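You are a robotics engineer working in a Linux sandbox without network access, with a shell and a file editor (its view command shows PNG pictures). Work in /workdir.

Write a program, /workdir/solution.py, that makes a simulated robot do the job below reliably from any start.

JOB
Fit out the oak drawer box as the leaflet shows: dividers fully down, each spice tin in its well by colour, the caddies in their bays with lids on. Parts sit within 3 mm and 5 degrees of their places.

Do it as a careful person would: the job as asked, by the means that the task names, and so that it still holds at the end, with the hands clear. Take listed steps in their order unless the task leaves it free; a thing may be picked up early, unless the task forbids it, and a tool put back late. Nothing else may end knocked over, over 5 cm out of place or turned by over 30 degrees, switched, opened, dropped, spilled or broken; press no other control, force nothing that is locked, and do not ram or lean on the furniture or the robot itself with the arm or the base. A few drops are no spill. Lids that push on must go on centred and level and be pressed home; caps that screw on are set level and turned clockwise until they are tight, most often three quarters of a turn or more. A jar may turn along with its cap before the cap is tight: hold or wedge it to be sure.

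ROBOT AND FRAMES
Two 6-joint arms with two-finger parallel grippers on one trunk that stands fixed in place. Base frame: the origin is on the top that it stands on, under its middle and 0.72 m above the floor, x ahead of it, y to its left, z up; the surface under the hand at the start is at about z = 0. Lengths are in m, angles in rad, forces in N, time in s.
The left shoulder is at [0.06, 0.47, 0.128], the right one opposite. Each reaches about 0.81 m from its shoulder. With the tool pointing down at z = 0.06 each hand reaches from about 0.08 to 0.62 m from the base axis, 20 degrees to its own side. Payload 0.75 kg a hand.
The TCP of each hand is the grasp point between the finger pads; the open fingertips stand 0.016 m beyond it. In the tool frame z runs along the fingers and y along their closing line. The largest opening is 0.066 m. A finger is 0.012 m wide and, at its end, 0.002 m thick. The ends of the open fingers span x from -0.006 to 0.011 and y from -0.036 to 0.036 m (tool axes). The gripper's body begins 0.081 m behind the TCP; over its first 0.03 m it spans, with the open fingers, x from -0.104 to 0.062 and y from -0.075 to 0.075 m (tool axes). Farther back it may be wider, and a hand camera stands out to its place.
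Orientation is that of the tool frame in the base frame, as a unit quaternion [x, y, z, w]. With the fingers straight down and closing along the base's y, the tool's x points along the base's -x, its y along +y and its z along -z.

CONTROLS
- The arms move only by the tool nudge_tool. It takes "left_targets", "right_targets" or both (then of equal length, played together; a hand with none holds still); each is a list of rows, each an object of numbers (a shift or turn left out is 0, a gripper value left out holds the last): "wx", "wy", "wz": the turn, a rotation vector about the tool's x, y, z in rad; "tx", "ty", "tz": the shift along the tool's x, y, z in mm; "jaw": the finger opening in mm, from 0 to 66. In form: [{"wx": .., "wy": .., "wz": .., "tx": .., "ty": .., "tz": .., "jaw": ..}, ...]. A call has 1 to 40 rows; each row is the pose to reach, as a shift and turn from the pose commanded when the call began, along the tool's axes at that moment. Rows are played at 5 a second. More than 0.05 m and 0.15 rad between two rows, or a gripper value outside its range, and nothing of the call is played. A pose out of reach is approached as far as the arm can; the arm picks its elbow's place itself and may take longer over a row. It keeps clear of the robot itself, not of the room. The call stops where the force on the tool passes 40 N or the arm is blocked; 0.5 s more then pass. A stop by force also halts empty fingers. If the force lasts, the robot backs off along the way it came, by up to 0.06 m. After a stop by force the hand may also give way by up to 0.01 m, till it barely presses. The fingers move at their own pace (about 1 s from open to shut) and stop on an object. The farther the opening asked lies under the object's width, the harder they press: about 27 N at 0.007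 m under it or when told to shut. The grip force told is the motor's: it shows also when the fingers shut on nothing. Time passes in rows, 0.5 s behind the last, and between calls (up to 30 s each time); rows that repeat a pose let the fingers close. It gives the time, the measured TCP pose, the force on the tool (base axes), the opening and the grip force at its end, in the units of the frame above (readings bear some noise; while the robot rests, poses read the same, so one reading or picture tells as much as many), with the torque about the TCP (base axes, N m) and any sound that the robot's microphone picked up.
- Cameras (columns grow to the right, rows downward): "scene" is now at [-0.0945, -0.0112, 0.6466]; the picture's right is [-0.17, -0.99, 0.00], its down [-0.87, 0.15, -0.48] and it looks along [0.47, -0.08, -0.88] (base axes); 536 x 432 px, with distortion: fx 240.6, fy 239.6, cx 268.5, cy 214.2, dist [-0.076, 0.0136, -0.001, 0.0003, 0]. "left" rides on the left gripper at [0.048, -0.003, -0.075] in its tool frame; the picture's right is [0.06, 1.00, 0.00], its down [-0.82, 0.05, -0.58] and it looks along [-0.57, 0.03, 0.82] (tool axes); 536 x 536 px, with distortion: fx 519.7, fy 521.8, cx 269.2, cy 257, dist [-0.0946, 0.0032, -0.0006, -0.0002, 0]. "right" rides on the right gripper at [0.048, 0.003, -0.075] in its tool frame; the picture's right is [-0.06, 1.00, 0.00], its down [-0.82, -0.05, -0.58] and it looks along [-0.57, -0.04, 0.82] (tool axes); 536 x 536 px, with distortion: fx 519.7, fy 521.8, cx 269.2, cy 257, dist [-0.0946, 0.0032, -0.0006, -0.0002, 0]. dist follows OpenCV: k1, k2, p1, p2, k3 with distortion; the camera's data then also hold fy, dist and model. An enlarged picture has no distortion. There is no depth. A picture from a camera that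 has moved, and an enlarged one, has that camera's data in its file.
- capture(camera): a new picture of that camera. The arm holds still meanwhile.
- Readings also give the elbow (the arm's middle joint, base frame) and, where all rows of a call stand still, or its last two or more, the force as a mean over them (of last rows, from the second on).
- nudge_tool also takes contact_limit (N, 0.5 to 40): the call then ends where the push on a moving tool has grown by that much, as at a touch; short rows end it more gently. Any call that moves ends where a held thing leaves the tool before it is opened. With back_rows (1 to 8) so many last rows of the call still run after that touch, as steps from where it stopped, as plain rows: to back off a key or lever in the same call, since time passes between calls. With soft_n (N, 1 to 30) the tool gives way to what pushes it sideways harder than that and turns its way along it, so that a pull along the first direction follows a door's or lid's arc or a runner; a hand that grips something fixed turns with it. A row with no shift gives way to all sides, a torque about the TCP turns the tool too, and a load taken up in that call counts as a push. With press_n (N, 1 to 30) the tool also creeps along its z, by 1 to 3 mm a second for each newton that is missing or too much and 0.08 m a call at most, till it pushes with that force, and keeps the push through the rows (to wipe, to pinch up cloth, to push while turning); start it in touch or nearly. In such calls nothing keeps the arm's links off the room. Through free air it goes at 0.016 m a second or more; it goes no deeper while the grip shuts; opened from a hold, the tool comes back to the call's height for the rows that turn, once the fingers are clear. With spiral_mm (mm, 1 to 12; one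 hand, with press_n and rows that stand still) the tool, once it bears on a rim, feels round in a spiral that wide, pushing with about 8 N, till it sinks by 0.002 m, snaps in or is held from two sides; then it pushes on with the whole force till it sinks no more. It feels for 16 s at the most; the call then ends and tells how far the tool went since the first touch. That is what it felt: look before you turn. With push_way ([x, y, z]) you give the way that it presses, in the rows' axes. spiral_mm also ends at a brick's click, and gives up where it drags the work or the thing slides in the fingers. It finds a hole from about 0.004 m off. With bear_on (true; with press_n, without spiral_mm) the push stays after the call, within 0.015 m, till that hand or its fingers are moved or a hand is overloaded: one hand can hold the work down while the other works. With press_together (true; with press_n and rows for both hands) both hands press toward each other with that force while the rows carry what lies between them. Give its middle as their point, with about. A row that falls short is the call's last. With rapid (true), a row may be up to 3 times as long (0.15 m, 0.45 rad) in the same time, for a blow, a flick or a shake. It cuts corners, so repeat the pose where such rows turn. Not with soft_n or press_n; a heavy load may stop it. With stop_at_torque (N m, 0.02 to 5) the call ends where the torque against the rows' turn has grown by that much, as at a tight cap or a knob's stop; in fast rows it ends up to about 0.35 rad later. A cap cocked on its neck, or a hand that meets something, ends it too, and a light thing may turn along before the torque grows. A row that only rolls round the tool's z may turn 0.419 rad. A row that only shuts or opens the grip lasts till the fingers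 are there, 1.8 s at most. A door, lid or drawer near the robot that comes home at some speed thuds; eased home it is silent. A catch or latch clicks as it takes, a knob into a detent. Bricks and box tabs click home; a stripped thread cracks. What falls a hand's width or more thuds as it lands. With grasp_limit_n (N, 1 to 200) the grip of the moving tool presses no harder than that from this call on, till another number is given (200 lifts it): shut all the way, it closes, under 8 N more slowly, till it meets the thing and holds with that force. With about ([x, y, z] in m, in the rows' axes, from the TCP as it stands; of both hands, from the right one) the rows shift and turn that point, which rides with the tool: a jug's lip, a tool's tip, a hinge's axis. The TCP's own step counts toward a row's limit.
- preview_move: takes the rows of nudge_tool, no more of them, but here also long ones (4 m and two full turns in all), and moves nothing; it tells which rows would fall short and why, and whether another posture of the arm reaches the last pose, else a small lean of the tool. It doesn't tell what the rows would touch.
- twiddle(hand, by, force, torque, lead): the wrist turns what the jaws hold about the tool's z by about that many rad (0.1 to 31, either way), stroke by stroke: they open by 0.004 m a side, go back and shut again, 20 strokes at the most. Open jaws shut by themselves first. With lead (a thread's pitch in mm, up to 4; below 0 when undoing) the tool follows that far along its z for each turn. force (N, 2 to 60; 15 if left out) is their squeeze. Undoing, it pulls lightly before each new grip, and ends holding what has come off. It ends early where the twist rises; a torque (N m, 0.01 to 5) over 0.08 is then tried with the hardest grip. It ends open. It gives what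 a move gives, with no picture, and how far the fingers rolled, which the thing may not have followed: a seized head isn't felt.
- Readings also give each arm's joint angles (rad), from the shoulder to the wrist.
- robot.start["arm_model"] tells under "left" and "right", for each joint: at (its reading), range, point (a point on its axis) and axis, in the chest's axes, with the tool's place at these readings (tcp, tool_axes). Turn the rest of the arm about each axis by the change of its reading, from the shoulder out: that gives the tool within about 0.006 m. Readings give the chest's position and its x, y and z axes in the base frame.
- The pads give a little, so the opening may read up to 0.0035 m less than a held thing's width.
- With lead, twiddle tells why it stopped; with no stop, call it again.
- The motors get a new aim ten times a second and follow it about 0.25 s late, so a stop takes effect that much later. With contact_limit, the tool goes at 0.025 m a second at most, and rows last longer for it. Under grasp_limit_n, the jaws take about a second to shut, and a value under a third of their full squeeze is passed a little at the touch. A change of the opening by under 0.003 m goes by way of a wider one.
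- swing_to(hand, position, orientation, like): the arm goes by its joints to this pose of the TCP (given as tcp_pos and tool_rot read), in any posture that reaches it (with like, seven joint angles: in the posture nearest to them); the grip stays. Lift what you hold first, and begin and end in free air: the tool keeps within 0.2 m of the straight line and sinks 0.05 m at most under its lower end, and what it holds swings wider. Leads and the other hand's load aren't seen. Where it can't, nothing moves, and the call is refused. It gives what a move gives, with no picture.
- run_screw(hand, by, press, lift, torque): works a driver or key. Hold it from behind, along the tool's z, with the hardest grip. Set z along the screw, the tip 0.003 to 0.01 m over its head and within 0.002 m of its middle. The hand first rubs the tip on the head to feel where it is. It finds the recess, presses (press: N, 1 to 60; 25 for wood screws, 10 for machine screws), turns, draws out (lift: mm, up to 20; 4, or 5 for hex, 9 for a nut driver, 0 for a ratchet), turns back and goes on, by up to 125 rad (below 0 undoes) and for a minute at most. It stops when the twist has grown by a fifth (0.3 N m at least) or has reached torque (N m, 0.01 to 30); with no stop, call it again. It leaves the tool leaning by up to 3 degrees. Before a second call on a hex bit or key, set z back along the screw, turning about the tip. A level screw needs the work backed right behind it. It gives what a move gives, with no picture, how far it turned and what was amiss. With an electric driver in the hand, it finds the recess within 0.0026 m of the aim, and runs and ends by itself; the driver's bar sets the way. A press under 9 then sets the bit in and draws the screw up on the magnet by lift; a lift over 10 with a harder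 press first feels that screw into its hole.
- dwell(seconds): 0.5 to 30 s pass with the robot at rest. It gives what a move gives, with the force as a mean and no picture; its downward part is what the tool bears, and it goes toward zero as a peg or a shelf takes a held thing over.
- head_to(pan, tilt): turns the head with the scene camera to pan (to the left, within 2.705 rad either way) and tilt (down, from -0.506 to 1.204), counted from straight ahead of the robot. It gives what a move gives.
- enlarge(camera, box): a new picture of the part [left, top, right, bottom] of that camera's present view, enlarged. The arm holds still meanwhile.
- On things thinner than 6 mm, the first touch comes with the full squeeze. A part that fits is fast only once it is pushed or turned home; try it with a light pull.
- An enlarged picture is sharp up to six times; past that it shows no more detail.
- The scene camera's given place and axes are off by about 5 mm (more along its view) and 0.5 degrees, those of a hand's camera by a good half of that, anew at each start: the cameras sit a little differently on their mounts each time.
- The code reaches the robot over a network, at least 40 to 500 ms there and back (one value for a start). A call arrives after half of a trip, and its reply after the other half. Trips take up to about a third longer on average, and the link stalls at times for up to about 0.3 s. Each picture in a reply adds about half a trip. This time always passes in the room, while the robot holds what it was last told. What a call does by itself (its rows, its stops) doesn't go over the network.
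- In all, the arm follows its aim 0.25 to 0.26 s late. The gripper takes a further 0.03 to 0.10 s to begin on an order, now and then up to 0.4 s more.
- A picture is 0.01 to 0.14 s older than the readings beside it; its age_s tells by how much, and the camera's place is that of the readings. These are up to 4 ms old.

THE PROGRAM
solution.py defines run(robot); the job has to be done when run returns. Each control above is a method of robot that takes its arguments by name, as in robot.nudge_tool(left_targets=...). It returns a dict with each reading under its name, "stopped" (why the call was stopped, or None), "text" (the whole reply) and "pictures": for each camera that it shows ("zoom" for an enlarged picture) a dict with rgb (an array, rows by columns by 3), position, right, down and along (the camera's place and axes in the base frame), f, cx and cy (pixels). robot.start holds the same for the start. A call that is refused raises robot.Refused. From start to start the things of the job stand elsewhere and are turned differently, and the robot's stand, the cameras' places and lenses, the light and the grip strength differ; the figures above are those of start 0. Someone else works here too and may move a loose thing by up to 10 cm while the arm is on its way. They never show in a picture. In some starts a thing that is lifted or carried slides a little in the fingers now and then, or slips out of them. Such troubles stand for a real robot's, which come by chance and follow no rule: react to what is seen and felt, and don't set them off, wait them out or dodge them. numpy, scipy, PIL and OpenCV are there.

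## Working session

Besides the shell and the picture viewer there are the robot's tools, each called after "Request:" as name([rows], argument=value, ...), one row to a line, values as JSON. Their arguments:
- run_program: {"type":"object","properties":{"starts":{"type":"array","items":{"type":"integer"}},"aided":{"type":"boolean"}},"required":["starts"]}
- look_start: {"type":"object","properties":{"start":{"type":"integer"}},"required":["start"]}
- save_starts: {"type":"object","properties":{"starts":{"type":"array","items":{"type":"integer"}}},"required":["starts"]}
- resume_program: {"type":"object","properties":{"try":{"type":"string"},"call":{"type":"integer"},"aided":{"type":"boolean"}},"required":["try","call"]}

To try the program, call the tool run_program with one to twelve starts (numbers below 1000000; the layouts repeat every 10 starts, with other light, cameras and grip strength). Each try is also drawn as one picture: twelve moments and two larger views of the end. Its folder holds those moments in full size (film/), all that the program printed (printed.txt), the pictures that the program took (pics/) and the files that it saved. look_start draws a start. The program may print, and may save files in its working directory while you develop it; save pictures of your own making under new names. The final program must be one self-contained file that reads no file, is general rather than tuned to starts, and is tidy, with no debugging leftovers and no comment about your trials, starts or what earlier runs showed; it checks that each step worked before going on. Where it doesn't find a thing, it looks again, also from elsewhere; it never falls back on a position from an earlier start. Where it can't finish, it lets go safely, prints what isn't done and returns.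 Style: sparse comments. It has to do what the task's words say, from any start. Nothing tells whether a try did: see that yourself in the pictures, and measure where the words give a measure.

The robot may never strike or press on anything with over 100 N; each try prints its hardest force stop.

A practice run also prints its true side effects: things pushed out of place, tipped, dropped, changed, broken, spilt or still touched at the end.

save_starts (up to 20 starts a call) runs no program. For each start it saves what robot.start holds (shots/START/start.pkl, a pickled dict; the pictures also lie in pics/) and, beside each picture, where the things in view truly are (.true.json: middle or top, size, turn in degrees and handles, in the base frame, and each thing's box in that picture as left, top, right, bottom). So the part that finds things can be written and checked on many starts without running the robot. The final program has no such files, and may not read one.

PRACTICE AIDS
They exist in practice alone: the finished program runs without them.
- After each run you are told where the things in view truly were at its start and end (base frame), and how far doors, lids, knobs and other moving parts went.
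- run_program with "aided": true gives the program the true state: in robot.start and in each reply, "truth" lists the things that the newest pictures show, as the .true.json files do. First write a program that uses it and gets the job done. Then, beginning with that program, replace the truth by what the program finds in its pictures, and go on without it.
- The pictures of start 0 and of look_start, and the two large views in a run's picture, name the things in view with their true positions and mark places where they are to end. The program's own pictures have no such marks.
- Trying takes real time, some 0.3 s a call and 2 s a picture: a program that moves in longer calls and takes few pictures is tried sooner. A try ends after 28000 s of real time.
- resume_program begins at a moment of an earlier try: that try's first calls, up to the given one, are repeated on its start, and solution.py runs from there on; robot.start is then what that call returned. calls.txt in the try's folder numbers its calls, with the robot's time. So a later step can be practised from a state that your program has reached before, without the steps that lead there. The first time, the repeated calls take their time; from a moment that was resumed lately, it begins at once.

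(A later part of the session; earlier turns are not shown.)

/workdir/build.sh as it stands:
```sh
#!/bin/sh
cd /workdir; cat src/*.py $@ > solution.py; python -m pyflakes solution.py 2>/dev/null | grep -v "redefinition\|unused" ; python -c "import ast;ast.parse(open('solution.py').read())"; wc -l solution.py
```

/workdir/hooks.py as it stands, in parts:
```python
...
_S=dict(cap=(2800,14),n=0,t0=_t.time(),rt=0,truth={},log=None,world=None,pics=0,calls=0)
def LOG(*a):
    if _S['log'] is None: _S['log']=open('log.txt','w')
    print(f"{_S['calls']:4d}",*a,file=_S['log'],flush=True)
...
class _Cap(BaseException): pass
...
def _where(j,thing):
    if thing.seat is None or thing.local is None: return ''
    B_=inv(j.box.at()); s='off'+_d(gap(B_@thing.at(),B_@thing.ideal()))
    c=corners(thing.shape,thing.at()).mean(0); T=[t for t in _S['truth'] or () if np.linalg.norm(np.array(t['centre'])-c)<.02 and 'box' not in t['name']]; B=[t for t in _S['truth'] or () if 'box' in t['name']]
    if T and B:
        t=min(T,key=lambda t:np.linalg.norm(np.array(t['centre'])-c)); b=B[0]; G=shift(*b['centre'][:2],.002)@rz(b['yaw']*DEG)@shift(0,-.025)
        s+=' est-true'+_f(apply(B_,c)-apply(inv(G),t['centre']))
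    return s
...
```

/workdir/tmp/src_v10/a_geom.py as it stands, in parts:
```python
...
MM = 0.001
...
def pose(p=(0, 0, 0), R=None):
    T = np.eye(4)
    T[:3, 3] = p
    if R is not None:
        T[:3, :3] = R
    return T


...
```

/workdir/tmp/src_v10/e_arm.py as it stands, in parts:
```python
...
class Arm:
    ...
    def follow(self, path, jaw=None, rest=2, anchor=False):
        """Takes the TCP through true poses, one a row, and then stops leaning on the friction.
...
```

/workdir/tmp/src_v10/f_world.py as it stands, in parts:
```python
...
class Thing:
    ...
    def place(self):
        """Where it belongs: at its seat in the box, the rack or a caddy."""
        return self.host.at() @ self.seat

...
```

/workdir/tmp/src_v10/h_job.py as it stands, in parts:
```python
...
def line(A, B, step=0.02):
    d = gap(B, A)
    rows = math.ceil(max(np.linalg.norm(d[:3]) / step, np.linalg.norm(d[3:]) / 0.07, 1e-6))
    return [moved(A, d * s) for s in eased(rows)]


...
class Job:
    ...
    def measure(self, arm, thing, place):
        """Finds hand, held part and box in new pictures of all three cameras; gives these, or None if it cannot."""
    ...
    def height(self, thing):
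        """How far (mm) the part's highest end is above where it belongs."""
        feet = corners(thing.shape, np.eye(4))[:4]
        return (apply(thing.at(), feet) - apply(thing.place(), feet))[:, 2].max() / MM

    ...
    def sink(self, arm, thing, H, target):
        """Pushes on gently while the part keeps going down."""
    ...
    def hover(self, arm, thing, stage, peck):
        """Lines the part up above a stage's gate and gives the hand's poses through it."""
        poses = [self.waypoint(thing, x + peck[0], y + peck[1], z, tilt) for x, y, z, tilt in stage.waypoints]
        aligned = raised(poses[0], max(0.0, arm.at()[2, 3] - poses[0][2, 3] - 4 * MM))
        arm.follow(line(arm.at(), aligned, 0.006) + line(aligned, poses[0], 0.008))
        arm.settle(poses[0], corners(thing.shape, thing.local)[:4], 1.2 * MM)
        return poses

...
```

```bash
cd /workdir && cat src/e_arm.py && cat src/c_parts.py
```

```text
# ---------------------------------------------------------------- the arms

DOWN = ry(math.pi)
OPEN = 66 * MM
JOINT_SIGNS = {"left": np.array([-1, 1, 1, -1, 1, -1]), "right": np.ones(6)}
JOINT_ERROR = np.array([0.015, 0.015, 0.015, 0.04, 0.04, 0.04])
BASE_ERROR = np.array([6, 5, 2]) * MM


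class Trouble(Exception):
    """A step did not work."""


class Lost(Trouble):
    """The part is not where it was thought to be."""


class Dropped(Lost):
    """The part has left the fingers."""


class Stuck(Lost):
    """There is no way to grip the part as it seems to lie."""


class Blocked(Lost):
    """The hand has met something hard."""


def weight_torque(side, q):
    a, b, _, d, _ = links(side, q)
    masses = [(0.79, a, 0.21, 2), (0.73, b, 0.184, 3), (0.715, d, 0.1, 5)]
    axes = [(1, a, a[:3, 1]), (2, b, b[:3, 1]), (3, d, b[:3, 2]), (4, d, d[:3, 1])]
    torque = np.zeros(6)
    for kg, T, z, joints in masses:
        for j, pivot, axis in axes[:joints - 1]:
            arm = T[:3, 3] + z * T[:3, 2] - pivot[:3, 3]
            torque[j] += 9.81 * kg * (axis[0] * arm[1] - axis[1] * arm[0])
    return torque


def arm_solids(side, H, q, jaw):
    upper, fore = links(side, q)[:2]
    fingers = [(FINGERS[k], H @ shift(y=k * jaw / 2)) for k in (-1, 1)]
    return fingers + [(PALM, H), (LENS, H), (FOREARM, fore), (UPPER_ARM, upper)]


def homeward(arm, H, distance):
    way = (SHOULDER[arm.name] - H[:3, 3])[:2]
    return shift(*way / np.linalg.norm(way) * distance) @ H


class Arm:
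    """Moves one arm against its joints' friction and learns how its true pose differs from the readings."""

    def __init__(self, robot, side):
        self.robot, self.name, self.outward = robot, side, np.sign(SHOULDER[side][1])
        self.camera, self.wide = HAND_CAMERA[side], Picture(robot.start["pictures"][side], self)
        rng = np.random.default_rng(0)
        self.waves = rng.normal(size=(12, 6)) * [2.0, 2.0, 1.5, 1.0, 1.0, 1.0]
        self.squeeze = 15.0
        self.side_limit = 0.65  # how far to its side the room is known to be free
        self.read(robot.start)
        self.error = np.zeros(self.error_model(self.q).shape[1])
        self.error_cov = np.eye(len(self.error))
        self.slack = np.zeros(6)
        self.shoulder_drag = np.zeros(3)
        self.command, self.jaw = forward(side, self.q), OPEN

    def read(self, reply):
        q = np.delete(reply[self.name + "_joint angles"], 2) * JOINT_SIGNS[self.name]
        finer = np.clip(reply[self.name + "_tcp_pos"] - forward(self.name, q)[:3, 3], -MM, MM)
        self.q = q + 0.7 * np.linalg.pinv(jacobian(self.name, q)[:3], 0.1) @ finer
        self.width = reply[self.name + "_grip_width"]
        self.squeeze = max(self.squeeze, reply[self.name + "_grip_force"])

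    def error_model(self, q):
        """How joint offsets, sag, a shifted base and a smooth remainder move the TCP."""
        J, phase = jacobian(self.name, q), self.waves @ q
        smooth = np.r_[np.cos(phase), np.sin(phase)] / math.sqrt(len(phase))
        return np.c_[J * JOINT_ERROR, np.eye(6)[:, :3] * BASE_ERROR,
                     (J * weight_torque(self.name, q))[:, 1:5] * [0.0015, 0.002, 0.008, 0.008],
                     np.kron(smooth, np.diag([MM] * 3 + [0.004] * 3))]

    def true_pose(self, q):
        return moved(forward(self.name, q), self.error_model(q) @ self.error + self.slack)

    def at(self, poses=()):
        return poses[self.name] if self.name in poses else self.true_pose(self.q)

    def spread(self):
        A = self.error_model(self.q)
        return A @ self.error_cov @ A.T + np.diag([0.5 * MM] * 3 + [0.002] * 3) ** 2

    def learn(self, H, cov):
        A, prior = self.error_model(self.q), self.spread()
        gain = self.error_cov @ A.T @ np.linalg.inv(prior)
        seen = gap(H, forward(self.name, self.q))
        self.error = self.error + gain @ (seen - A @ self.error)
        self.error_cov = self.error_cov - gain @ (prior - cov) @ gain.T
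        self.slack = seen - A @ self.error

    def rough_joints(self, H):
        q = inverse(self.name, shift(*-self.error[6:9] * BASE_ERROR) @ H)
        return None if q is None else q - self.error[:6] * JOINT_ERROR

    def joints(self, H):
        """The joint readings at which the TCP truly is at H, or None."""
        q = self.rough_joints(H)
        for _ in range(3):
            if q is not None:
                q = inverse(self.name, moved(H, -self.error_model(q) @ self.error - self.slack))
        return q if q is not None and (q > Q_LOW).all() and (q < Q_HIGH).all() else None

    def solids(self, poses=()):
        return arm_solids(self.name, self.at(poses), self.q, self.width)

    def picture(self, points=None):
        """A picture from the hand, enlarged if points are given. Its camera data refine the joint readings."""
        if points is None:
            picture = Picture(self.robot.capture(camera=self.name)["pictures"][self.name], self)
        else:
            picture = enlarged(self.robot, self.name, self.wide, apply(inv(self.at() @ self.camera), points))
        q = inverse(self.name, picture.cam @ inv(HAND_CAMERA[self.name]))
        if q is not None and np.abs(q - self.q).max() < 0.03:
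            self.q = q
        picture.cam = self.at() @ self.camera
        return picture

    def lead(self, q, way):
        """How far the command must lie from q for joints that arrive there going the given way."""
        g = weight_torque(self.name, q)
        friction = np.array([2.5, 10 + 1.3 * abs(g[1]), 5.5, 1.8, 3, 2.5])
        lead = 0.001 * (g * [0, 3.4, 1.9, 12, 8, 0] + way * friction)
        lead[1] += self.shoulder_drag[int(way[1])]
        return lead

    def call(self, control, command, **arguments):
        try:
            reply = getattr(self.robot, control)(**arguments)
        except self.robot.Refused as refusal:
            raise Trouble(str(refusal))
        self.read(reply)
        self.command = forward(self.name, self.q) if reply["stopped"] else command
        if reply["stopped"]:
            raise (Dropped if "left the tool" in reply["stopped"] else Blocked)(reply["stopped"].split(";")[0])
        reached = forward(self.name, self.q + self.lead(self.q, np.zeros(6)))
        if "out of reach" in reply["text"] and apart(reached, command)[0] > 3 * MM:
            self.command = reached
            if apart(reached, command)[0] > 12 * MM:
                raise Trouble(f"the {self.name} arm fell short")

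    def swing(self, T):
        like = np.insert(inverse(self.name, T) * JOINT_SIGNS[self.name], 2, 0).tolist()
        self.call("swing_to", T, hand=self.name, position=T[:3, 3].tolist(), orientation=to_quat(T), like=like)

    def play(self, poses, jaws):
        for first in range(0, len(poses), 40):
            rows = []
            for T, jaw in zip(poses[first:first + 40], jaws[first:]):
                D = inv(self.command) @ T
                values = np.r_[rotvec(D[:3, :3]), D[:3, 3] / MM, min(66.0, max(0.0, jaw / MM))].tolist()
                rows.append(dict(zip(("wx", "wy", "wz", "tx", "ty", "tz", "jaw"), values)))
            self.jaw = jaw
            self.call("nudge_tool", T, **{self.name + "_targets": rows})

    def grip(self, jaw, rows=5):
        self.play([self.command] * rows, [jaw] * rows)

    def follow(self, path, jaw=None, rest=2, anchor=False):
        """Takes the TCP through true poses, one a row, and then stops leaning on the friction.

        Rows are relative, so the command drifts; with anchor, the move ends on an absolute command.
        """
        aims, before, way = [], self.q, np.zeros(6)
        for H in path:
            nearby = (self.joints(homeward(self, H, d)) for d in ((0,) if H is path[-1] else (0, 0.005, 0.012, 0.025)))
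            q = next((q for q in nearby if q is not None), None)
            if q is None:
                raise Trouble(f"out of the {self.name} arm's reach")
            moves = np.abs(q - before) > 1e-3
            way, before = np.where(moves, np.sign(q - before), way), np.where(moves, q, before)
            aims.append(forward(self.name, q + self.lead(q, way)))
        at_ease = forward(self.name, q + self.lead(q, 0 * way))
        aims += aims[-1:] * rest + [at_ease] * (rest > 0)
        self.play(aims, [self.jaw if jaw is None else jaw] * len(aims))
        if anchor:
            self.swing(at_ease)
            self.shoulder_drag[int(way[1])] += 0.2 * abs(way[1]) * np.clip(q[1] - self.q[1], -0.006, 0.006)

    def settle(self, H, points, tolerance, tries=2):
        """Corrects the hand's pose, if possible without moving the stiff shoulder."""
        for _ in range(tries):
            miss = apply(self.at(), points) - apply(H, points)
            q = self.joints(H)
            if q is None or np.abs(miss * (1, 1, 0.6)).max() < tolerance:
                break
            rise = (self.q[1] - q[1]) / np.linalg.solve(jacobian(self.name, q), np.eye(6)[2])[1]
            self.follow([shift(z=rise * (abs(rise) < 1.3 * tolerance)) @ H])


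# ---------------------------------------------------------------- the kit (origin under the middle, long axis y)

GROOVES, SLOT_Y, FLOOR, RIM, WELL_PITCH = (-66.5, 0.0, 66.5), 23.5, 8, 62, 46


def box_shape():
    """The green front is at +y."""
    s = Shape().block((-141, 141), (-130, 130), (0, FLOOR)).block((-148, 148), (130, 148), (0, 74), True)
    s.block((-141, -133), (-130, 130), (0, RIM)).block((129, 141), (-130, 130), (0, RIM))
    s.block((-141, 141), (-130, -122), (0, RIM)).block((-141, 141), (122, 130), (0, RIM))
    s.path((-141, 130, 0), (-141, -130, 0), (141, -130, 0), (141, 130, 0))
    s.frame((-141, 141), (-130, 130), RIM).posts((-141, 141), (-130, 130), (0, RIM))
    s.posts((-129, 129), (-118, 118), (FLOOR, RIM))
    for z in (FLOOR, RIM):
        s.path((129, -118, z), (129, 118, z))

    def grooved_wall(at, half, grooves):
        cuts = [-half, *grooves, half]
        for a, b in zip(cuts, cuts[1:]):
            i, j = a in grooves, b in grooves
            s.block(*zip(at(a + 4.3 * i, 0, 0), at(b - 4.3 * j, 5, RIM)))
            s.path(at(a + 5.6 * i, 0, RIM), at(b - 5.6 * j, 0, RIM))
            s.path(at(a + 4.3 * i, 0, FLOOR), at(b - 4.3 * j, 0, FLOOR))
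        for g in grooves:
            s.path(at(g - 5.6, 0, RIM), at(g - 5.6, 4, RIM), at(g + 5.6, 4, RIM), at(g + 5.6, 0, RIM))
            for side in (-4.3, 4.3):
                for depth in (0, 4):
                    s.path(at(g + side, depth, FLOOR), at(g + side, depth, RIM - 4))

    grooved_wall(lambda a, depth, z: (a, 118 + depth, z), 129, GROOVES)
    grooved_wall(lambda a, depth, z: (a, -118 - depth, z), 129, GROOVES)
    grooved_wall(lambda a, depth, z: (-129 - depth, a, z), 118, (SLOT_Y,))
    return s


def dark_shape():
    a, b = SLOT_Y - 4.4, SLOT_Y + 4.4
    s = Shape().block((-1, 4), (-121.5, 121.5), (0, 40))
    s.block((-4, 4), (-121.5, a), (0, 40)).block((-4, 4), (b, 121.5), (0, 40))
    outline = [(-4, -121.5), (-4, a), (-1, a), (-1, b), (-4, b), (-4, 121.5), (4, 121.5), (4, -121.5), (-4, -121.5)]
    for z in (0, 40):
        s.path(*[(x, y, z) for x, y in outline])
    return s.posts((-4, 4), (-121.5, 121.5), (0, 40)).posts((-4,), (a, b), (0, 40))


def board(s, outline):
    for x in (-4, 4):
        s.path(*[(x, y, z) for y, z in outline + outline[:1]])
    for y, z in outline:
        if z in (0, 40):
            s.path((-4, y, z), (4, y, z))
    return s


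def twin_shape():
    s = Shape().block((-4, 4), (-99.25, 98.25), (0, 19.5))
    for y in ((-99.25, -37.65), (-28.85, 28.85), (37.65, 98.25)):
        s.block((-4, 4), y, (0, 40))
    notch = [(-5.5, 40), (-4.4, 37), (-4.4, 19.5), (4.4, 19.5), (4.4, 37), (5.5, 40)]
    slots = [(c + y, z) for c in (-33.25, 33.25) for y, z in notch]
    return board(s, [(-99.25, 0), (-99.25, 40)] + slots + [(98.25, 40), (98.25, 0)])


def cross_shape():
    a, b = SLOT_Y - 4.4, SLOT_Y + 4.4
    s = Shape().block((-4, 4), (-121.5, 121.5), (20.5, 40))
    s.block((-4, 4), (-121.5, a), (0, 40)).block((-4, 4), (b, 121.5), (0, 40))
    return board(s, [(-121.5, 0), (-121.5, 40), (121.5, 40), (121.5, 0), (b, 0), (b, 20.5), (a, 20.5), (a, 0)])


def rack_shape():
    s = Shape().block((-28, 28), (-117, 117), (0, 22), True)
    for y in np.arange(-2, 3) * WELL_PITCH:
        s.hole(y, 20.7).ring(20.7, 22, y).ring(20.7, 0, y)
    return s


def caddy_shape():
    s = Shape().block((-28, 28), (-44, 44), (0, 5))
    for k in (-1, 1):
        s.block((23 * k, 28 * k), (-44, 44), (0, 54)).block((-28, 28), (39 * k, 44 * k), (0, 54))
    s.frame((-28, 28), (-44, 44), 0).frame((-28, 28), (-44, 44), 54).posts((-28, 28), (-44, 44), (0, 54))
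    return s.frame((-23, 23), (-39, 39), 54)


def lid_shape():
    s = Shape().block((-28, 28), (-44, 44), (6, 10.4), True).block((-22, 22), (-38, 38), (0, 6))
    return s.rod(7, (10.4, 25)).ring(6.5, 25.7)


SHAPES = {
    "box": box_shape(), "dark": dark_shape(), "twin": twin_shape(), "cross": cross_shape(), "rack": rack_shape(),
    "tin": Shape().rod(20, (0, 60)).ring(20, 0).ring(20, 60), "caddy": caddy_shape(), "lid": lid_shape(),
    "stand": Shape().block((-80, 80), (-99, -79), (0, 18), True).block((-80, 80), (79, 99), (0, 18), True),
}
CLOSE_UP = {**SHAPES, "tin": Shape().ring(20, 47.3)}  # the seam of a tin's cap tells its top
HANDLE = Shape().block((-55, 55), (148, 182), (0, 50))
STAND_SLOTS = {"dark divider": 60, "twin divider": 20, "cross divider 1": -20, "cross divider 2": -60}
TIN_COLOURS = ("black", "white", "green", "yellow", "red")

# Places in the box's frame, as the leaflet shows them.
BAYS = [shift(x * MM, 72.75 * MM, FLOOR * MM) for x in (-99.75, -33.25, 33.25)]
PLACES = {
    "dark": [shift(GROOVES[2] * MM, 0, FLOOR * MM)],
    "twin": [shift(-33.25 * MM, SLOT_Y * MM, FLOOR * MM) @ rz(-math.pi / 2)],
    "cross": [shift(x * MM, 0, FLOOR * MM) for x in GROOVES[:2]],
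    "rack": [shift(99.75 * MM, 0, FLOOR * MM)],
    "tin": [shift(99.75 * MM, k * WELL_PITCH * MM, FLOOR * MM) for k in (2, 1, 0, -1, -2)],
    "caddy": BAYS,
}

# Log red/green, blue/green and brightness against the worktop: mean and spread.
COLOURS = {
    "oak": ((0.07, -0.12, -0.25), (0.10, 0.14, 0.60)), "brown": ((0.10, 0.04, -0.95), (0.09, 0.12, 0.40)),
    "black": ((-0.11, 0.20, -0.95), (0.09, 0.14, 0.40)), "white": ((-0.13, 0.19, 0.30), (0.09, 0.12, 0.35)),
    "green": ((-0.52, -0.18, -0.55), (0.20, 0.20, 0.50)), "yellow": ((0.07, -0.82, -0.12), (0.15, 0.28, 0.50)),
    "red": ((0.68, 0.14, -0.60), (0.28, 0.20, 0.50)),
}


# ---------------------------------------------------------------- the robot's solids

TIP = 16.2 * MM


def finger_shape(k):
    tip = [(-1.5, 0, 16.2), (8.5, 0, 16.2), (8.5, 1.5 * k, 16.2), (-1.5, 1.5 * k, 16.2)]
    waist = [(-20, 5.1 * k, -35), (18.3, 5.1 * k, -35), (18.3, 25.3 * k, -35), (-20, 25.3 * k, -35)]
    root = [(x, y * k, z) for x, z in ((-24, -48), (30, -46), (-18, -75), (18, -75)) for y in (7, 27)]
    s = Shape().wedge(tip + waist).wedge(waist + root).path(*tip[:2])
    for a, b in zip(tip, waist):
        s.path(a, b)
    return s


FINGERS = {k: finger_shape(k) for k in (-1, 1)}
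PALM = (Shape().block((-20, 20), (-75, 75), (-98, -74)).block((-30, 30), (-40, 40), (-100, -81))
        .block((-36, 20), (-22, 22), (-140, -95)).block((-22, 22), (-25, 25), (-218, -140))
        .block((-111, -63), (-21, 21), (-134, -95)).block((-70, -30), (-10, 10), (-138, -112)))
LENS = Shape().block((42, 63), (-11, 11), (-92, -72)).block((20, 50), (-4, 4), (-92, -82))
FOREARM = Shape().block((-20, 20), (-25, 25), (-25, 315)).block((-22, 38), (-27, 27), (120, 235))
UPPER_ARM = Shape().block((-45, 22), (-40, 40), (-30, 325))
ARM_BASE = Shape().rod(105, (0, 12)).rod(72, (0, 85)).rod(58, (0, 150))
KEEP_OUT = Shape().rod(113, (0, 86))  # the arm does not go this near its own base
POLE = Shape().rod(48, (0, 25)).rod(24, (0, 600))
HAND_CAMERA = {"left": pose(np.array([47.39, -2.86, -74.13]) * MM, rot([-0.4901, -0.4620, 1.4592])),
               "right": pose(np.array([47.65, 2.98, -74.99]) * MM, rot([-0.4687, -0.4981, 1.5744]))}
```

```bash
cd /workdir && cat > exp_sway.py <<'EOF'
def _variant(j,arm,thing,stage,amp,step,bias):
    poses=j.hover(arm,thing,stage,(bias,0))
    if j.measure(arm,thing,thing.place()): poses=j.hover(arm,thing,stage,(bias,0))
    w=_where(j,thing).split('est')[0]
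    path=[H for A,B in zip(poses,poses[1:]) for H in line(A,B,step*MM)]
    across=thing.place()[:3,0]*amp*MM
    arm.follow([pose(across*math.sin(i*math.pi/3))@H for i,H in enumerate(path)]+poses[-1:]*(amp>0))
    j.sink(arm,thing,poses[-1],stage.gate-3.5)
    j.measure(arm,thing,thing.place())
    LOG('VAR',thing.kind,amp,step,bias,'ok' if j.height(thing)<stage.gate-2 else 'BLOCKED',w,_where(j,thing))
_ps=Job.pass_stage
def _ps2(j,arm,thing,stage,attempt):
    if (thing.kind,stage.gate)==TARGET and not _S.get('did'):
        _S['did']=1
        for rep in range(4):
            for v in VARS: _variant(j,arm,thing,stage,*v)
        raise _Cap('enough')
    return _ps(j,arm,thing,stage,attempt)
Job.pass_stage=_ps2
VARS=[(0,2,1.0),(0,2,2.0),(2.0,.7,1.0),(2.0,.7,2.0)]
TARGET=('dark',54)
EOF
./build.sh hooks.py exp_sway.py
```

```text
2683 solution.py
```

Request:
run_program(starts=[426,209,136], aided=true)

```text
start 426: the program ran to its end; ended at 380 s after 225 calls; force stops 0; side effects: od side is still touched; picture: runs/038_start426/film.png
truly, at the start (base frame, m): oak drawer box middle [0.265, -0.12, 0.039], turned -90.0 degrees; dark grooved divider middle [0.255, 0.095, 0.026], turned -90.0 degrees; twin slot divider middle [0.255, 0.135, 0.026], turned 0.0 degrees; cross divider middle [0.255, 0.215, 0.026], turned -90.0 degrees; cross divider middle [0.255, 0.175, 0.026], turned -90.0 degrees; dark spice rack middle [0.18, -0.324, 0.011], turned -94.0 degrees; red paprika tin middle [0.368, -0.344, 0.03], turned -88.0 degrees; yellow turmeric tin middle [0.191, -0.516, 0.03], turned 123.0 degrees; green oregano tin middle [0.21, -0.42, 0.03], turned 9.0 degrees; white salt tin middle [0.273, -0.557, 0.03], turned 149.0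 degrees; black pepper tin middle [0.018, -0.315, 0.03], turned 109.0 degrees; oak caddy middle [0.059, 0.246, 0.027], turned -118.0 degrees; caddy lid middle [0.305, -0.436, 0.013], turned -59.0 degrees; oak caddy middle [0.44, 0.315, 0.027], turned -66.0 degrees; caddy lid middle [0.37, -0.608, 0.013], turned -158.0 degrees; oak caddy middle [0.27, 0.29, 0.027], turned 119.0 degrees
truly, at the end (base frame, m): oak drawer box middle [0.265, -0.12, 0.039], turned -90.0 degrees; dark grooved divider middle [0.241, -0.187, 0.074], turned -90.0 degrees; twin slot divider middle [0.255, 0.135, 0.026], turned 0.0 degrees; cross divider middle [0.255, 0.215, 0.026], turned -90.0 degrees; cross divider middle [0.255, 0.175, 0.026], turned -90.0 degrees; dark spice rack middle [0.18, -0.324, 0.011], turned -94.0 degrees; red paprika tin middle [0.368, -0.344, 0.03], turned -88.0 degrees; yellow turmeric tin middle [0.191, -0.516, 0.03], turned 123.0 degrees; green oregano tin middle [0.21, -0.42, 0.03], turned 9.0 degrees; white salt tin middle [0.273, -0.557, 0.03], turned 149.0 degrees; black pepper tin middle [0.018, -0.315, 0.03], turned 109.0 degrees; oak caddy middle [0.059, 0.246, 0.027], turned -118.0 degrees; caddy lid middle [0.305, -0.436, 0.013], turned -59.0 degrees; oak caddy middle [0.44, 0.315, 0.027], turned -66.0 degrees; caddy lid middle [0.37, -0.608, 0.013], turned -158.0 degrees; oak caddy middle [0.27, 0.29, 0.027], turned 119.0 degrees
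ugh')
<run_path>._Cap: enough

real 386 robot 378 pics 126 calls 225

start 209: the program ran to its end; ended at 363 s after 259 calls; force stops 0; side effects: od side is still touched; picture: runs/038_start209/film.png
truly, at the start (base frame, m): oak drawer box middle [0.282, -0.008, 0.039], turned -77.0 degrees; dark grooved divider middle [0.355, 0.195, 0.026], turned -90.0 degrees; twin slot divider middle [0.355, 0.235, 0.026], turned 0.0 degrees; cross divider middle [0.355, 0.315, 0.026], turned -90.0 degrees; cross divider middle [0.355, 0.275, 0.026], turned -90.0 degrees; dark spice rack middle [0.231, -0.243, 0.011], turned -87.0 degrees; red paprika tin middle [0.427, -0.317, 0.03], turned 14.0 degrees; yellow turmeric tin middle [0.221, -0.328, 0.03], turned 180.0 degrees; green oregano tin middle [0.359, -0.364, 0.03], turned -95.0 degrees; white salt tin middle [0.259, -0.402, 0.03], turned -87.0 degrees; black pepper tin middle [0.281, -0.329, 0.03], turned -92.0 degrees; oak caddy middle [0.479, 0.551, 0.027], turned 1.0 degrees; caddy lid middle [0.466, -0.419, 0.013], turned -89.0 degrees; oak caddy middle [0.559, -0.024, 0.027], turned -46.0 degrees; caddy lid middle [0.343, -0.547, 0.013], turned -137.0 degrees; oak caddy middle [0.251, 0.524, 0.027], turned 177.0 degrees
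truly, at the end (base frame, m): oak drawer box middle [0.282, -0.008, 0.039], turned -77.0 degrees; dark grooved divider middle [0.274, -0.079, 0.075], turned -77.0 degrees; twin slot divider middle [0.355, 0.235, 0.026], turned 0.0 degrees; cross divider middle [0.355, 0.315, 0.026], turned -90.0 degrees; cross divider middle [0.355, 0.275, 0.026], turned -90.0 degrees; dark spice rack middle [0.231, -0.243, 0.011], turned -87.0 degrees; red paprika tin middle [0.427, -0.317, 0.03], turned 14.0 degrees; yellow turmeric tin middle [0.221, -0.328, 0.03], turned 180.0 degrees; green oregano tin middle [0.359, -0.364, 0.03], turned -95.0 degrees; white salt tin middle [0.259, -0.402, 0.03], turned -87.0 degrees; black pepper tin middle [0.281, -0.329, 0.03], turned -92.0 degrees; oak caddy middle [0.479, 0.551, 0.027], turned 1.0 degrees; caddy lid middle [0.466, -0.419, 0.013], turned -89.0 degrees; oak caddy middle [0.559, -0.024, 0.027], turned -46.0 degrees; caddy lid middle [0.343, -0.547, 0.013], turned -137.0 degrees; oak caddy middle [0.251, 0.524, 0.027], turned 177.0 degrees
ugh')
<run_path>._Cap: enough

real 378 robot 363 pics 129 calls 259

start 136: the program ran to its end; ended at 309 s after 220 calls; force stops 0; side effects: od side is still touched; picture: runs/038_start136/film.png
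truly, at the start (base frame, m): oak drawer box middle [0.265, -0.12, 0.039], turned -90.0 degrees; dark grooved divider middle [0.255, 0.095, 0.026], turned -90.0 degrees; twin slot divider middle [0.255, 0.135, 0.026], turned 0.0 degrees; cross divider middle [0.255, 0.215, 0.026], turned -90.0 degrees; cross divider middle [0.255, 0.175, 0.026], turned -90.0 degrees; dark spice rack middle [0.18, -0.324, 0.011], turned -94.0 degrees; red paprika tin middle [0.368, -0.344, 0.03], turned -88.0 degrees; yellow turmeric tin middle [0.191, -0.516, 0.03], turned 123.0 degrees; green oregano tin middle [0.21, -0.42, 0.03], turned 9.0 degrees; white salt tin middle [0.273, -0.557, 0.03], turned 149.0 degrees; black pepper tin middle [0.018, -0.315, 0.03], turned 109.0 degrees; oak caddy middle [0.059, 0.246, 0.027], turned -118.0 degrees; caddy lid middle [0.305, -0.436, 0.013], turned -59.0 degrees; oak caddy middle [0.44, 0.315, 0.027], turned -66.0 degrees; caddy lid middle [0.37, -0.608, 0.013], turned -158.0 degrees; oak caddy middle [0.27, 0.29, 0.027], turned 119.0 degrees
truly, at the end (base frame, m): oak drawer box middle [0.265, -0.12, 0.039], turned -90.0 degrees; dark grooved divider middle [0.241, -0.187, 0.074], turned -90.0 degrees; twin slot divider middle [0.255, 0.135, 0.026], turned 0.0 degrees; cross divider middle [0.255, 0.215, 0.026], turned -90.0 degrees; cross divider middle [0.255, 0.175, 0.026], turned -90.0 degrees; dark spice rack middle [0.18, -0.324, 0.011], turned -94.0 degrees; red paprika tin middle [0.368, -0.344, 0.03], turned -88.0 degrees; yellow turmeric tin middle [0.191, -0.516, 0.03], turned 123.0 degrees; green oregano tin middle [0.21, -0.42, 0.03], turned 9.0 degrees; white salt tin middle [0.273, -0.557, 0.03], turned 149.0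 degrees; black pepper tin middle [0.018, -0.315, 0.03], turned 109.0 degrees; oak caddy middle [0.059, 0.246, 0.027], turned -118.0 degrees; caddy lid middle [0.305, -0.436, 0.013], turned -59.0 degrees; oak caddy middle [0.44, 0.315, 0.027], turned -66.0 degrees; caddy lid middle [0.37, -0.608, 0.013], turned -158.0 degrees; oak caddy middle [0.27, 0.29, 0.027], turned 119.0 degrees
ugh')
<run_path>._Cap: enough

real 339 robot 308 pics 126 calls 220
```

```bash
cd /workdir && ./build.sh && for d in runs/038_*; do echo $d; grep VAR $d/log.txt | cut -c1-170; done
```

```text
2553 solution.py
runs/038_start136
  70 VAR dark 0 2 1.0 ok off(1.4 -1.3 60.8)(-2.2 -0.0 -0.1)  off(0.6 0.4 46.5)(-1.3 0.1 -0.1) est-true(0.1 -0.2 0.5)
  80 VAR dark 0 2 2.0 ok off(1.9 -1.2 61.3)(-2.2 -0.1 0.2)  off(1.0 0.4 45.9)(-1.2 0.1 -0.2) est-true(0.6 -0.2 -0.1)
  89 VAR dark 2.0 0.7 1.0 ok off(0.8 -1.0 61.2)(-2.1 0.0 0.1)  off(1.0 0.5 44.8)(-1.0 0.0 -0.2) est-true(0.5 -0.2 -0.2)
  98 VAR dark 2.0 0.7 2.0 ok off(2.3 -1.3 60.6)(-2.1 -0.3 0.1)  off(1.3 0.4 44.5)(-1.3 -0.1 -0.1) est-true(0.8 -0.2 0.5)
 107 VAR dark 0 2 1.0 ok off(1.7 -0.8 60.7)(-2.1 -0.0 -0.2)  off(0.6 0.3 45.2)(-1.1 -0.2 -0.1) est-true(1.0 -0.3 0.2)
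 117 VAR dark 0 2 2.0 ok off(1.9 -1.2 60.8)(-2.1 0.0 -0.1)  off(1.0 0.3 46.1)(-1.3 0.2 -0.2) est-true(0.6 -0.2 0.1)
 126 VAR dark 2.0 0.7 1.0 ok off(0.8 -1.1 60.3)(-2.2 -0.4 0.2)  off(1.1 0.2 44.1)(-1.5 -0.4 -0.2) est-true(0.5 -0.3 0.0)
 135 VAR dark 2.0 0.7 2.0 ok off(2.4 -1.8 60.4)(-2.2 -0.1 -0.1)  off(1.4 0.3 45.0)(-1.0 0.1 -0.0) est-true(1.0 -0.3 0.0)
 147 VAR dark 0 2 1.0 ok off(0.9 -1.1 61.6)(-2.3 0.0 0.1)  off(0.6 0.3 45.7)(-1.3 -0.1 -0.0) est-true(0.1 -0.3 -0.3)
 157 VAR dark 0 2 2.0 ok off(2.2 -0.9 61.1)(-2.2 -0.1 0.1)  off(1.5 0.4 45.8)(-1.2 0.1 -0.0) est-true(1.0 -0.2 -0.2)
 168 VAR dark 2.0 0.7 1.0 ok off(0.7 -0.4 61.4)(-2.1 0.0 0.0)  off(0.8 0.4 45.9)(-1.1 -0.1 -0.1) est-true(0.3 -0.3 -0.1)
 178 VAR dark 2.0 0.7 2.0 ok off(2.9 -1.7 59.6)(-2.2 -0.1 0.0)  off(1.5 0.4 44.7)(-1.4 -0.0 -0.0) est-true(0.9 -0.2 -0.3)
 188 VAR dark 0 2 1.0 ok off(1.6 -0.7 61.1)(-2.1 -0.1 -0.0)  off(0.6 0.3 45.1)(-1.3 -0.2 -0.0) est-true(0.0 -0.3 0.1)
 199 VAR dark 0 2 2.0 ok off(2.6 -1.6 60.5)(-2.3 -0.2 -0.0)  off(1.5 0.2 44.7)(-1.4 -0.0 0.0) est-true(1.0 -0.3 -0.3)
 210 VAR dark 2.0 0.7 1.0 ok off(1.8 -1.1 60.9)(-2.1 -0.1 0.0)  off(0.8 0.2 44.0)(-1.5 -0.2 -0.2) est-true(0.3 -0.2 0.0)
 220 VAR dark 2.0 0.7 2.0 ok off(2.4 -0.6 61.0)(-2.2 -0.0 -0.1)  off(1.1 0.4 44.3)(-1.3 0.1 -0.1) est-true(0.7 -0.2 0.3)
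runs/038_start209
  90 VAR dark 0 2 1.0 BLOCKED off(0.8 -1.3 61.4)(-2.2 0.2 -0.1)  off(-2.0 0.6 51.5)(-1.1 0.9 -0.9) est-true(0.4 -0.9 -0.5)
  99 VAR dark 0 2 2.0 ok off(2.1 -1.4 59.8)(-2.3 -0.2 0.3)  off(0.4 0.4 46.6)(-1.2 0.2 -0.0) est-true(0.6 -0.7 0.6)
 112 VAR dark 2.0 0.7 1.0 BLOCKED off(1.2 -1.2 60.3)(-2.0 0.1 0.3)  off(-0.9 0.2 48.5)(-2.5 1.0 -0.6) est-true(0.5 -0.6 -0.5)
 123 VAR dark 2.0 0.7 2.0 ok off(1.7 -1.8 60.4)(-2.3 -0.1 0.2)  off(1.3 0.4 44.9)(-0.7 0.1 0.1) est-true(0.4 -0.6 -0.1)
 133 VAR dark 0 2 1.0 ok off(0.9 -1.0 61.0)(-2.2 0.1 -0.1)  off(0.4 0.2 45.5)(-1.0 0.1 -0.1) est-true(0.6 -0.9 0.5)
 146 VAR dark 0 2 2.0 ok off(3.5 -1.1 60.8)(-2.1 -0.2 -0.1)  off(1.1 0.4 45.5)(-1.0 0.3 0.2) est-true(0.3 -0.5 -0.5)
 159 VAR dark 2.0 0.7 1.0 ok off(1.7 -1.6 60.6)(-2.3 -0.1 -0.0)  off(0.2 0.4 46.6)(-1.3 0.2 -0.0) est-true(0.4 -0.6 -0.4)
 170 VAR dark 2.0 0.7 2.0 ok off(2.5 -1.3 60.0)(-2.3 -0.1 -0.1)  off(0.5 0.4 46.5)(-1.2 0.2 -0.1) est-true(0.6 -0.7 0.5)
 181 VAR dark 0 2 1.0 ok off(1.2 -1.5 61.8)(-2.2 -0.0 -0.1)  off(0.4 0.5 47.8)(-1.1 0.1 -0.1) est-true(0.6 -0.6 -0.2)
 192 VAR dark 0 2 2.0 ok off(1.4 -1.4 61.5)(-2.1 0.3 0.2)  off(0.5 0.5 47.4)(-1.0 0.2 -0.1) est-true(0.6 -0.6 0.4)
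 202 VAR dark 2.0 0.7 1.0 ok off(0.8 -1.2 60.7)(-2.2 0.1 0.0)  off(0.5 0.6 46.8)(-0.7 0.0 -0.1) est-true(0.6 -0.6 -0.2)
 213 VAR dark 2.0 0.7 2.0 ok off(1.9 -0.6 61.4)(-2.1 0.1 -0.0)  off(0.5 0.4 46.2)(-0.7 0.1 -0.1) est-true(0.6 -0.8 0.2)
 226 VAR dark 0 2 1.0 BLOCKED off(1.1 -2.1 60.7)(-2.3 0.1 -0.1)  off(-1.2 0.0 47.5)(-3.1 1.0 -0.7) est-true(0.2 -0.6 0.5)
 235 VAR dark 0 2 2.0 ok off(2.5 -0.9 60.6)(-2.3 -0.0 -0.1)  off(1.5 0.4 47.2)(-1.1 0.5 0.1) est-true(0.8 -0.4 0.2)
 249 VAR dark 2.0 0.7 1.0 BLOCKED off(1.9 -1.3 61.1)(-2.2 -0.2 0.1)  off(-1.1 0.3 48.1)(-2.8 1.1 -0.7) est-true(0.4 -0.5 0.0)
 259 VAR dark 2.0 0.7 2.0 ok off(2.2 -1.6 60.5)(-2.3 -0.1 0.1)  off(1.5 0.4 45.0)(-0.9 0.1 0.0) est-true(0.6 -0.5 -0.0)
runs/038_start426
  75 VAR dark 0 2 1.0 ok off(0.2 -1.2 62.0)(-2.2 0.1 0.2)  off(0.5 0.7 47.7)(0.7 -0.2 -0.2) est-true(0.9 0.5 -0.3)
  84 VAR dark 0 2 2.0 ok off(2.1 -0.9 61.5)(-2.0 -0.1 0.1)  off(0.6 0.3 45.8)(-1.3 -0.0 -0.2) est-true(0.1 -0.2 -0.2)
  95 VAR dark 2.0 0.7 1.0 ok off(0.8 -0.6 61.8)(-2.0 0.2 -0.2)  off(1.0 0.1 43.5)(-2.4 -0.2 -0.1) est-true(0.4 -0.1 0.5)
 104 VAR dark 2.0 0.7 2.0 ok off(1.3 -1.0 62.1)(-2.2 0.2 0.1)  off(0.6 0.4 45.2)(-1.3 0.1 -0.1) est-true(0.2 -0.2 0.2)
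 114 VAR dark 0 2 1.0 BLOCKED off(0.8 -0.7 61.6)(-2.0 0.0 0.2)  off(-3.6 -1.6 53.6)(-0.1 1.4 0.1) est-true(0.4 0.4 -0.4)
 123 VAR dark 0 2 2.0 ok off(2.0 -0.4 61.0)(-2.1 0.0 0.1)  off(0.7 0.5 46.5)(-1.1 0.1 -0.2) est-true(0.2 -0.1 0.5)
 132 VAR dark 2.0 0.7 1.0 ok off(0.8 -1.3 61.8)(-2.1 0.1 0.1)  off(0.7 0.3 45.0)(-1.3 -0.1 -0.2) est-true(0.1 -0.2 0.0)
 142 VAR dark 2.0 0.7 2.0 ok off(1.1 -0.2 62.0)(-2.0 0.1 -0.0)  off(1.2 0.3 44.6)(-1.3 0.2 0.0) est-true(0.8 -0.2 -0.4)
 152 VAR dark 0 2 1.0 BLOCKED off(1.7 -0.6 60.3)(-2.2 -0.3 0.2)  off(-3.7 -1.4 53.7)(-0.1 1.4 -0.1) est-true(0.3 -0.4 -0.3)
 161 VAR dark 0 2 2.0 ok off(1.9 -1.3 60.9)(-2.2 -0.0 0.1)  off(0.6 0.3 45.1)(-1.3 -0.0 -0.2) est-true(0.1 -0.2 0.1)
 172 VAR dark 2.0 0.7 1.0 ok off(1.3 -1.0 61.1)(-2.0 0.0 -0.1)  off(0.5 0.3 44.8)(-1.4 -0.2 -0.2) est-true(0.9 -0.2 -0.2)
 183 VAR dark 2.0 0.7 2.0 ok off(2.3 -0.8 61.3)(-2.1 0.0 0.1)  off(1.5 0.3 45.0)(-1.0 -0.2 0.0) est-true(0.9 -0.3 -0.0)
 193 VAR dark 0 2 1.0 BLOCKED off(1.2 -1.1 60.7)(-2.1 -0.1 0.0)  off(-0.8 -0.0 47.0)(-3.3 0.9 -0.7) est-true(1.0 0.1 -0.0)
 204 VAR dark 0 2 2.0 ok off(2.3 -1.7 60.8)(-2.1 0.0 0.1)  off(1.5 0.5 45.9)(-1.1 0.0 -0.1) est-true(1.0 -0.1 -0.1)
 215 VAR dark 2.0 0.7 1.0 ok off(0.8 -0.3 61.6)(-2.1 0.1 0.0)  off(0.6 0.4 45.1)(-1.5 0.0 -0.1) est-true(0.1 -0.1 0.1)
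 225 VAR dark 2.0 0.7 2.0 ok off(2.2 -1.3 61.0)(-2.2 0.0 -0.1)  off(1.1 0.4 44.3)(-1.2 0.1 0.0) est-true(0.6 -0.2 0.3)
```

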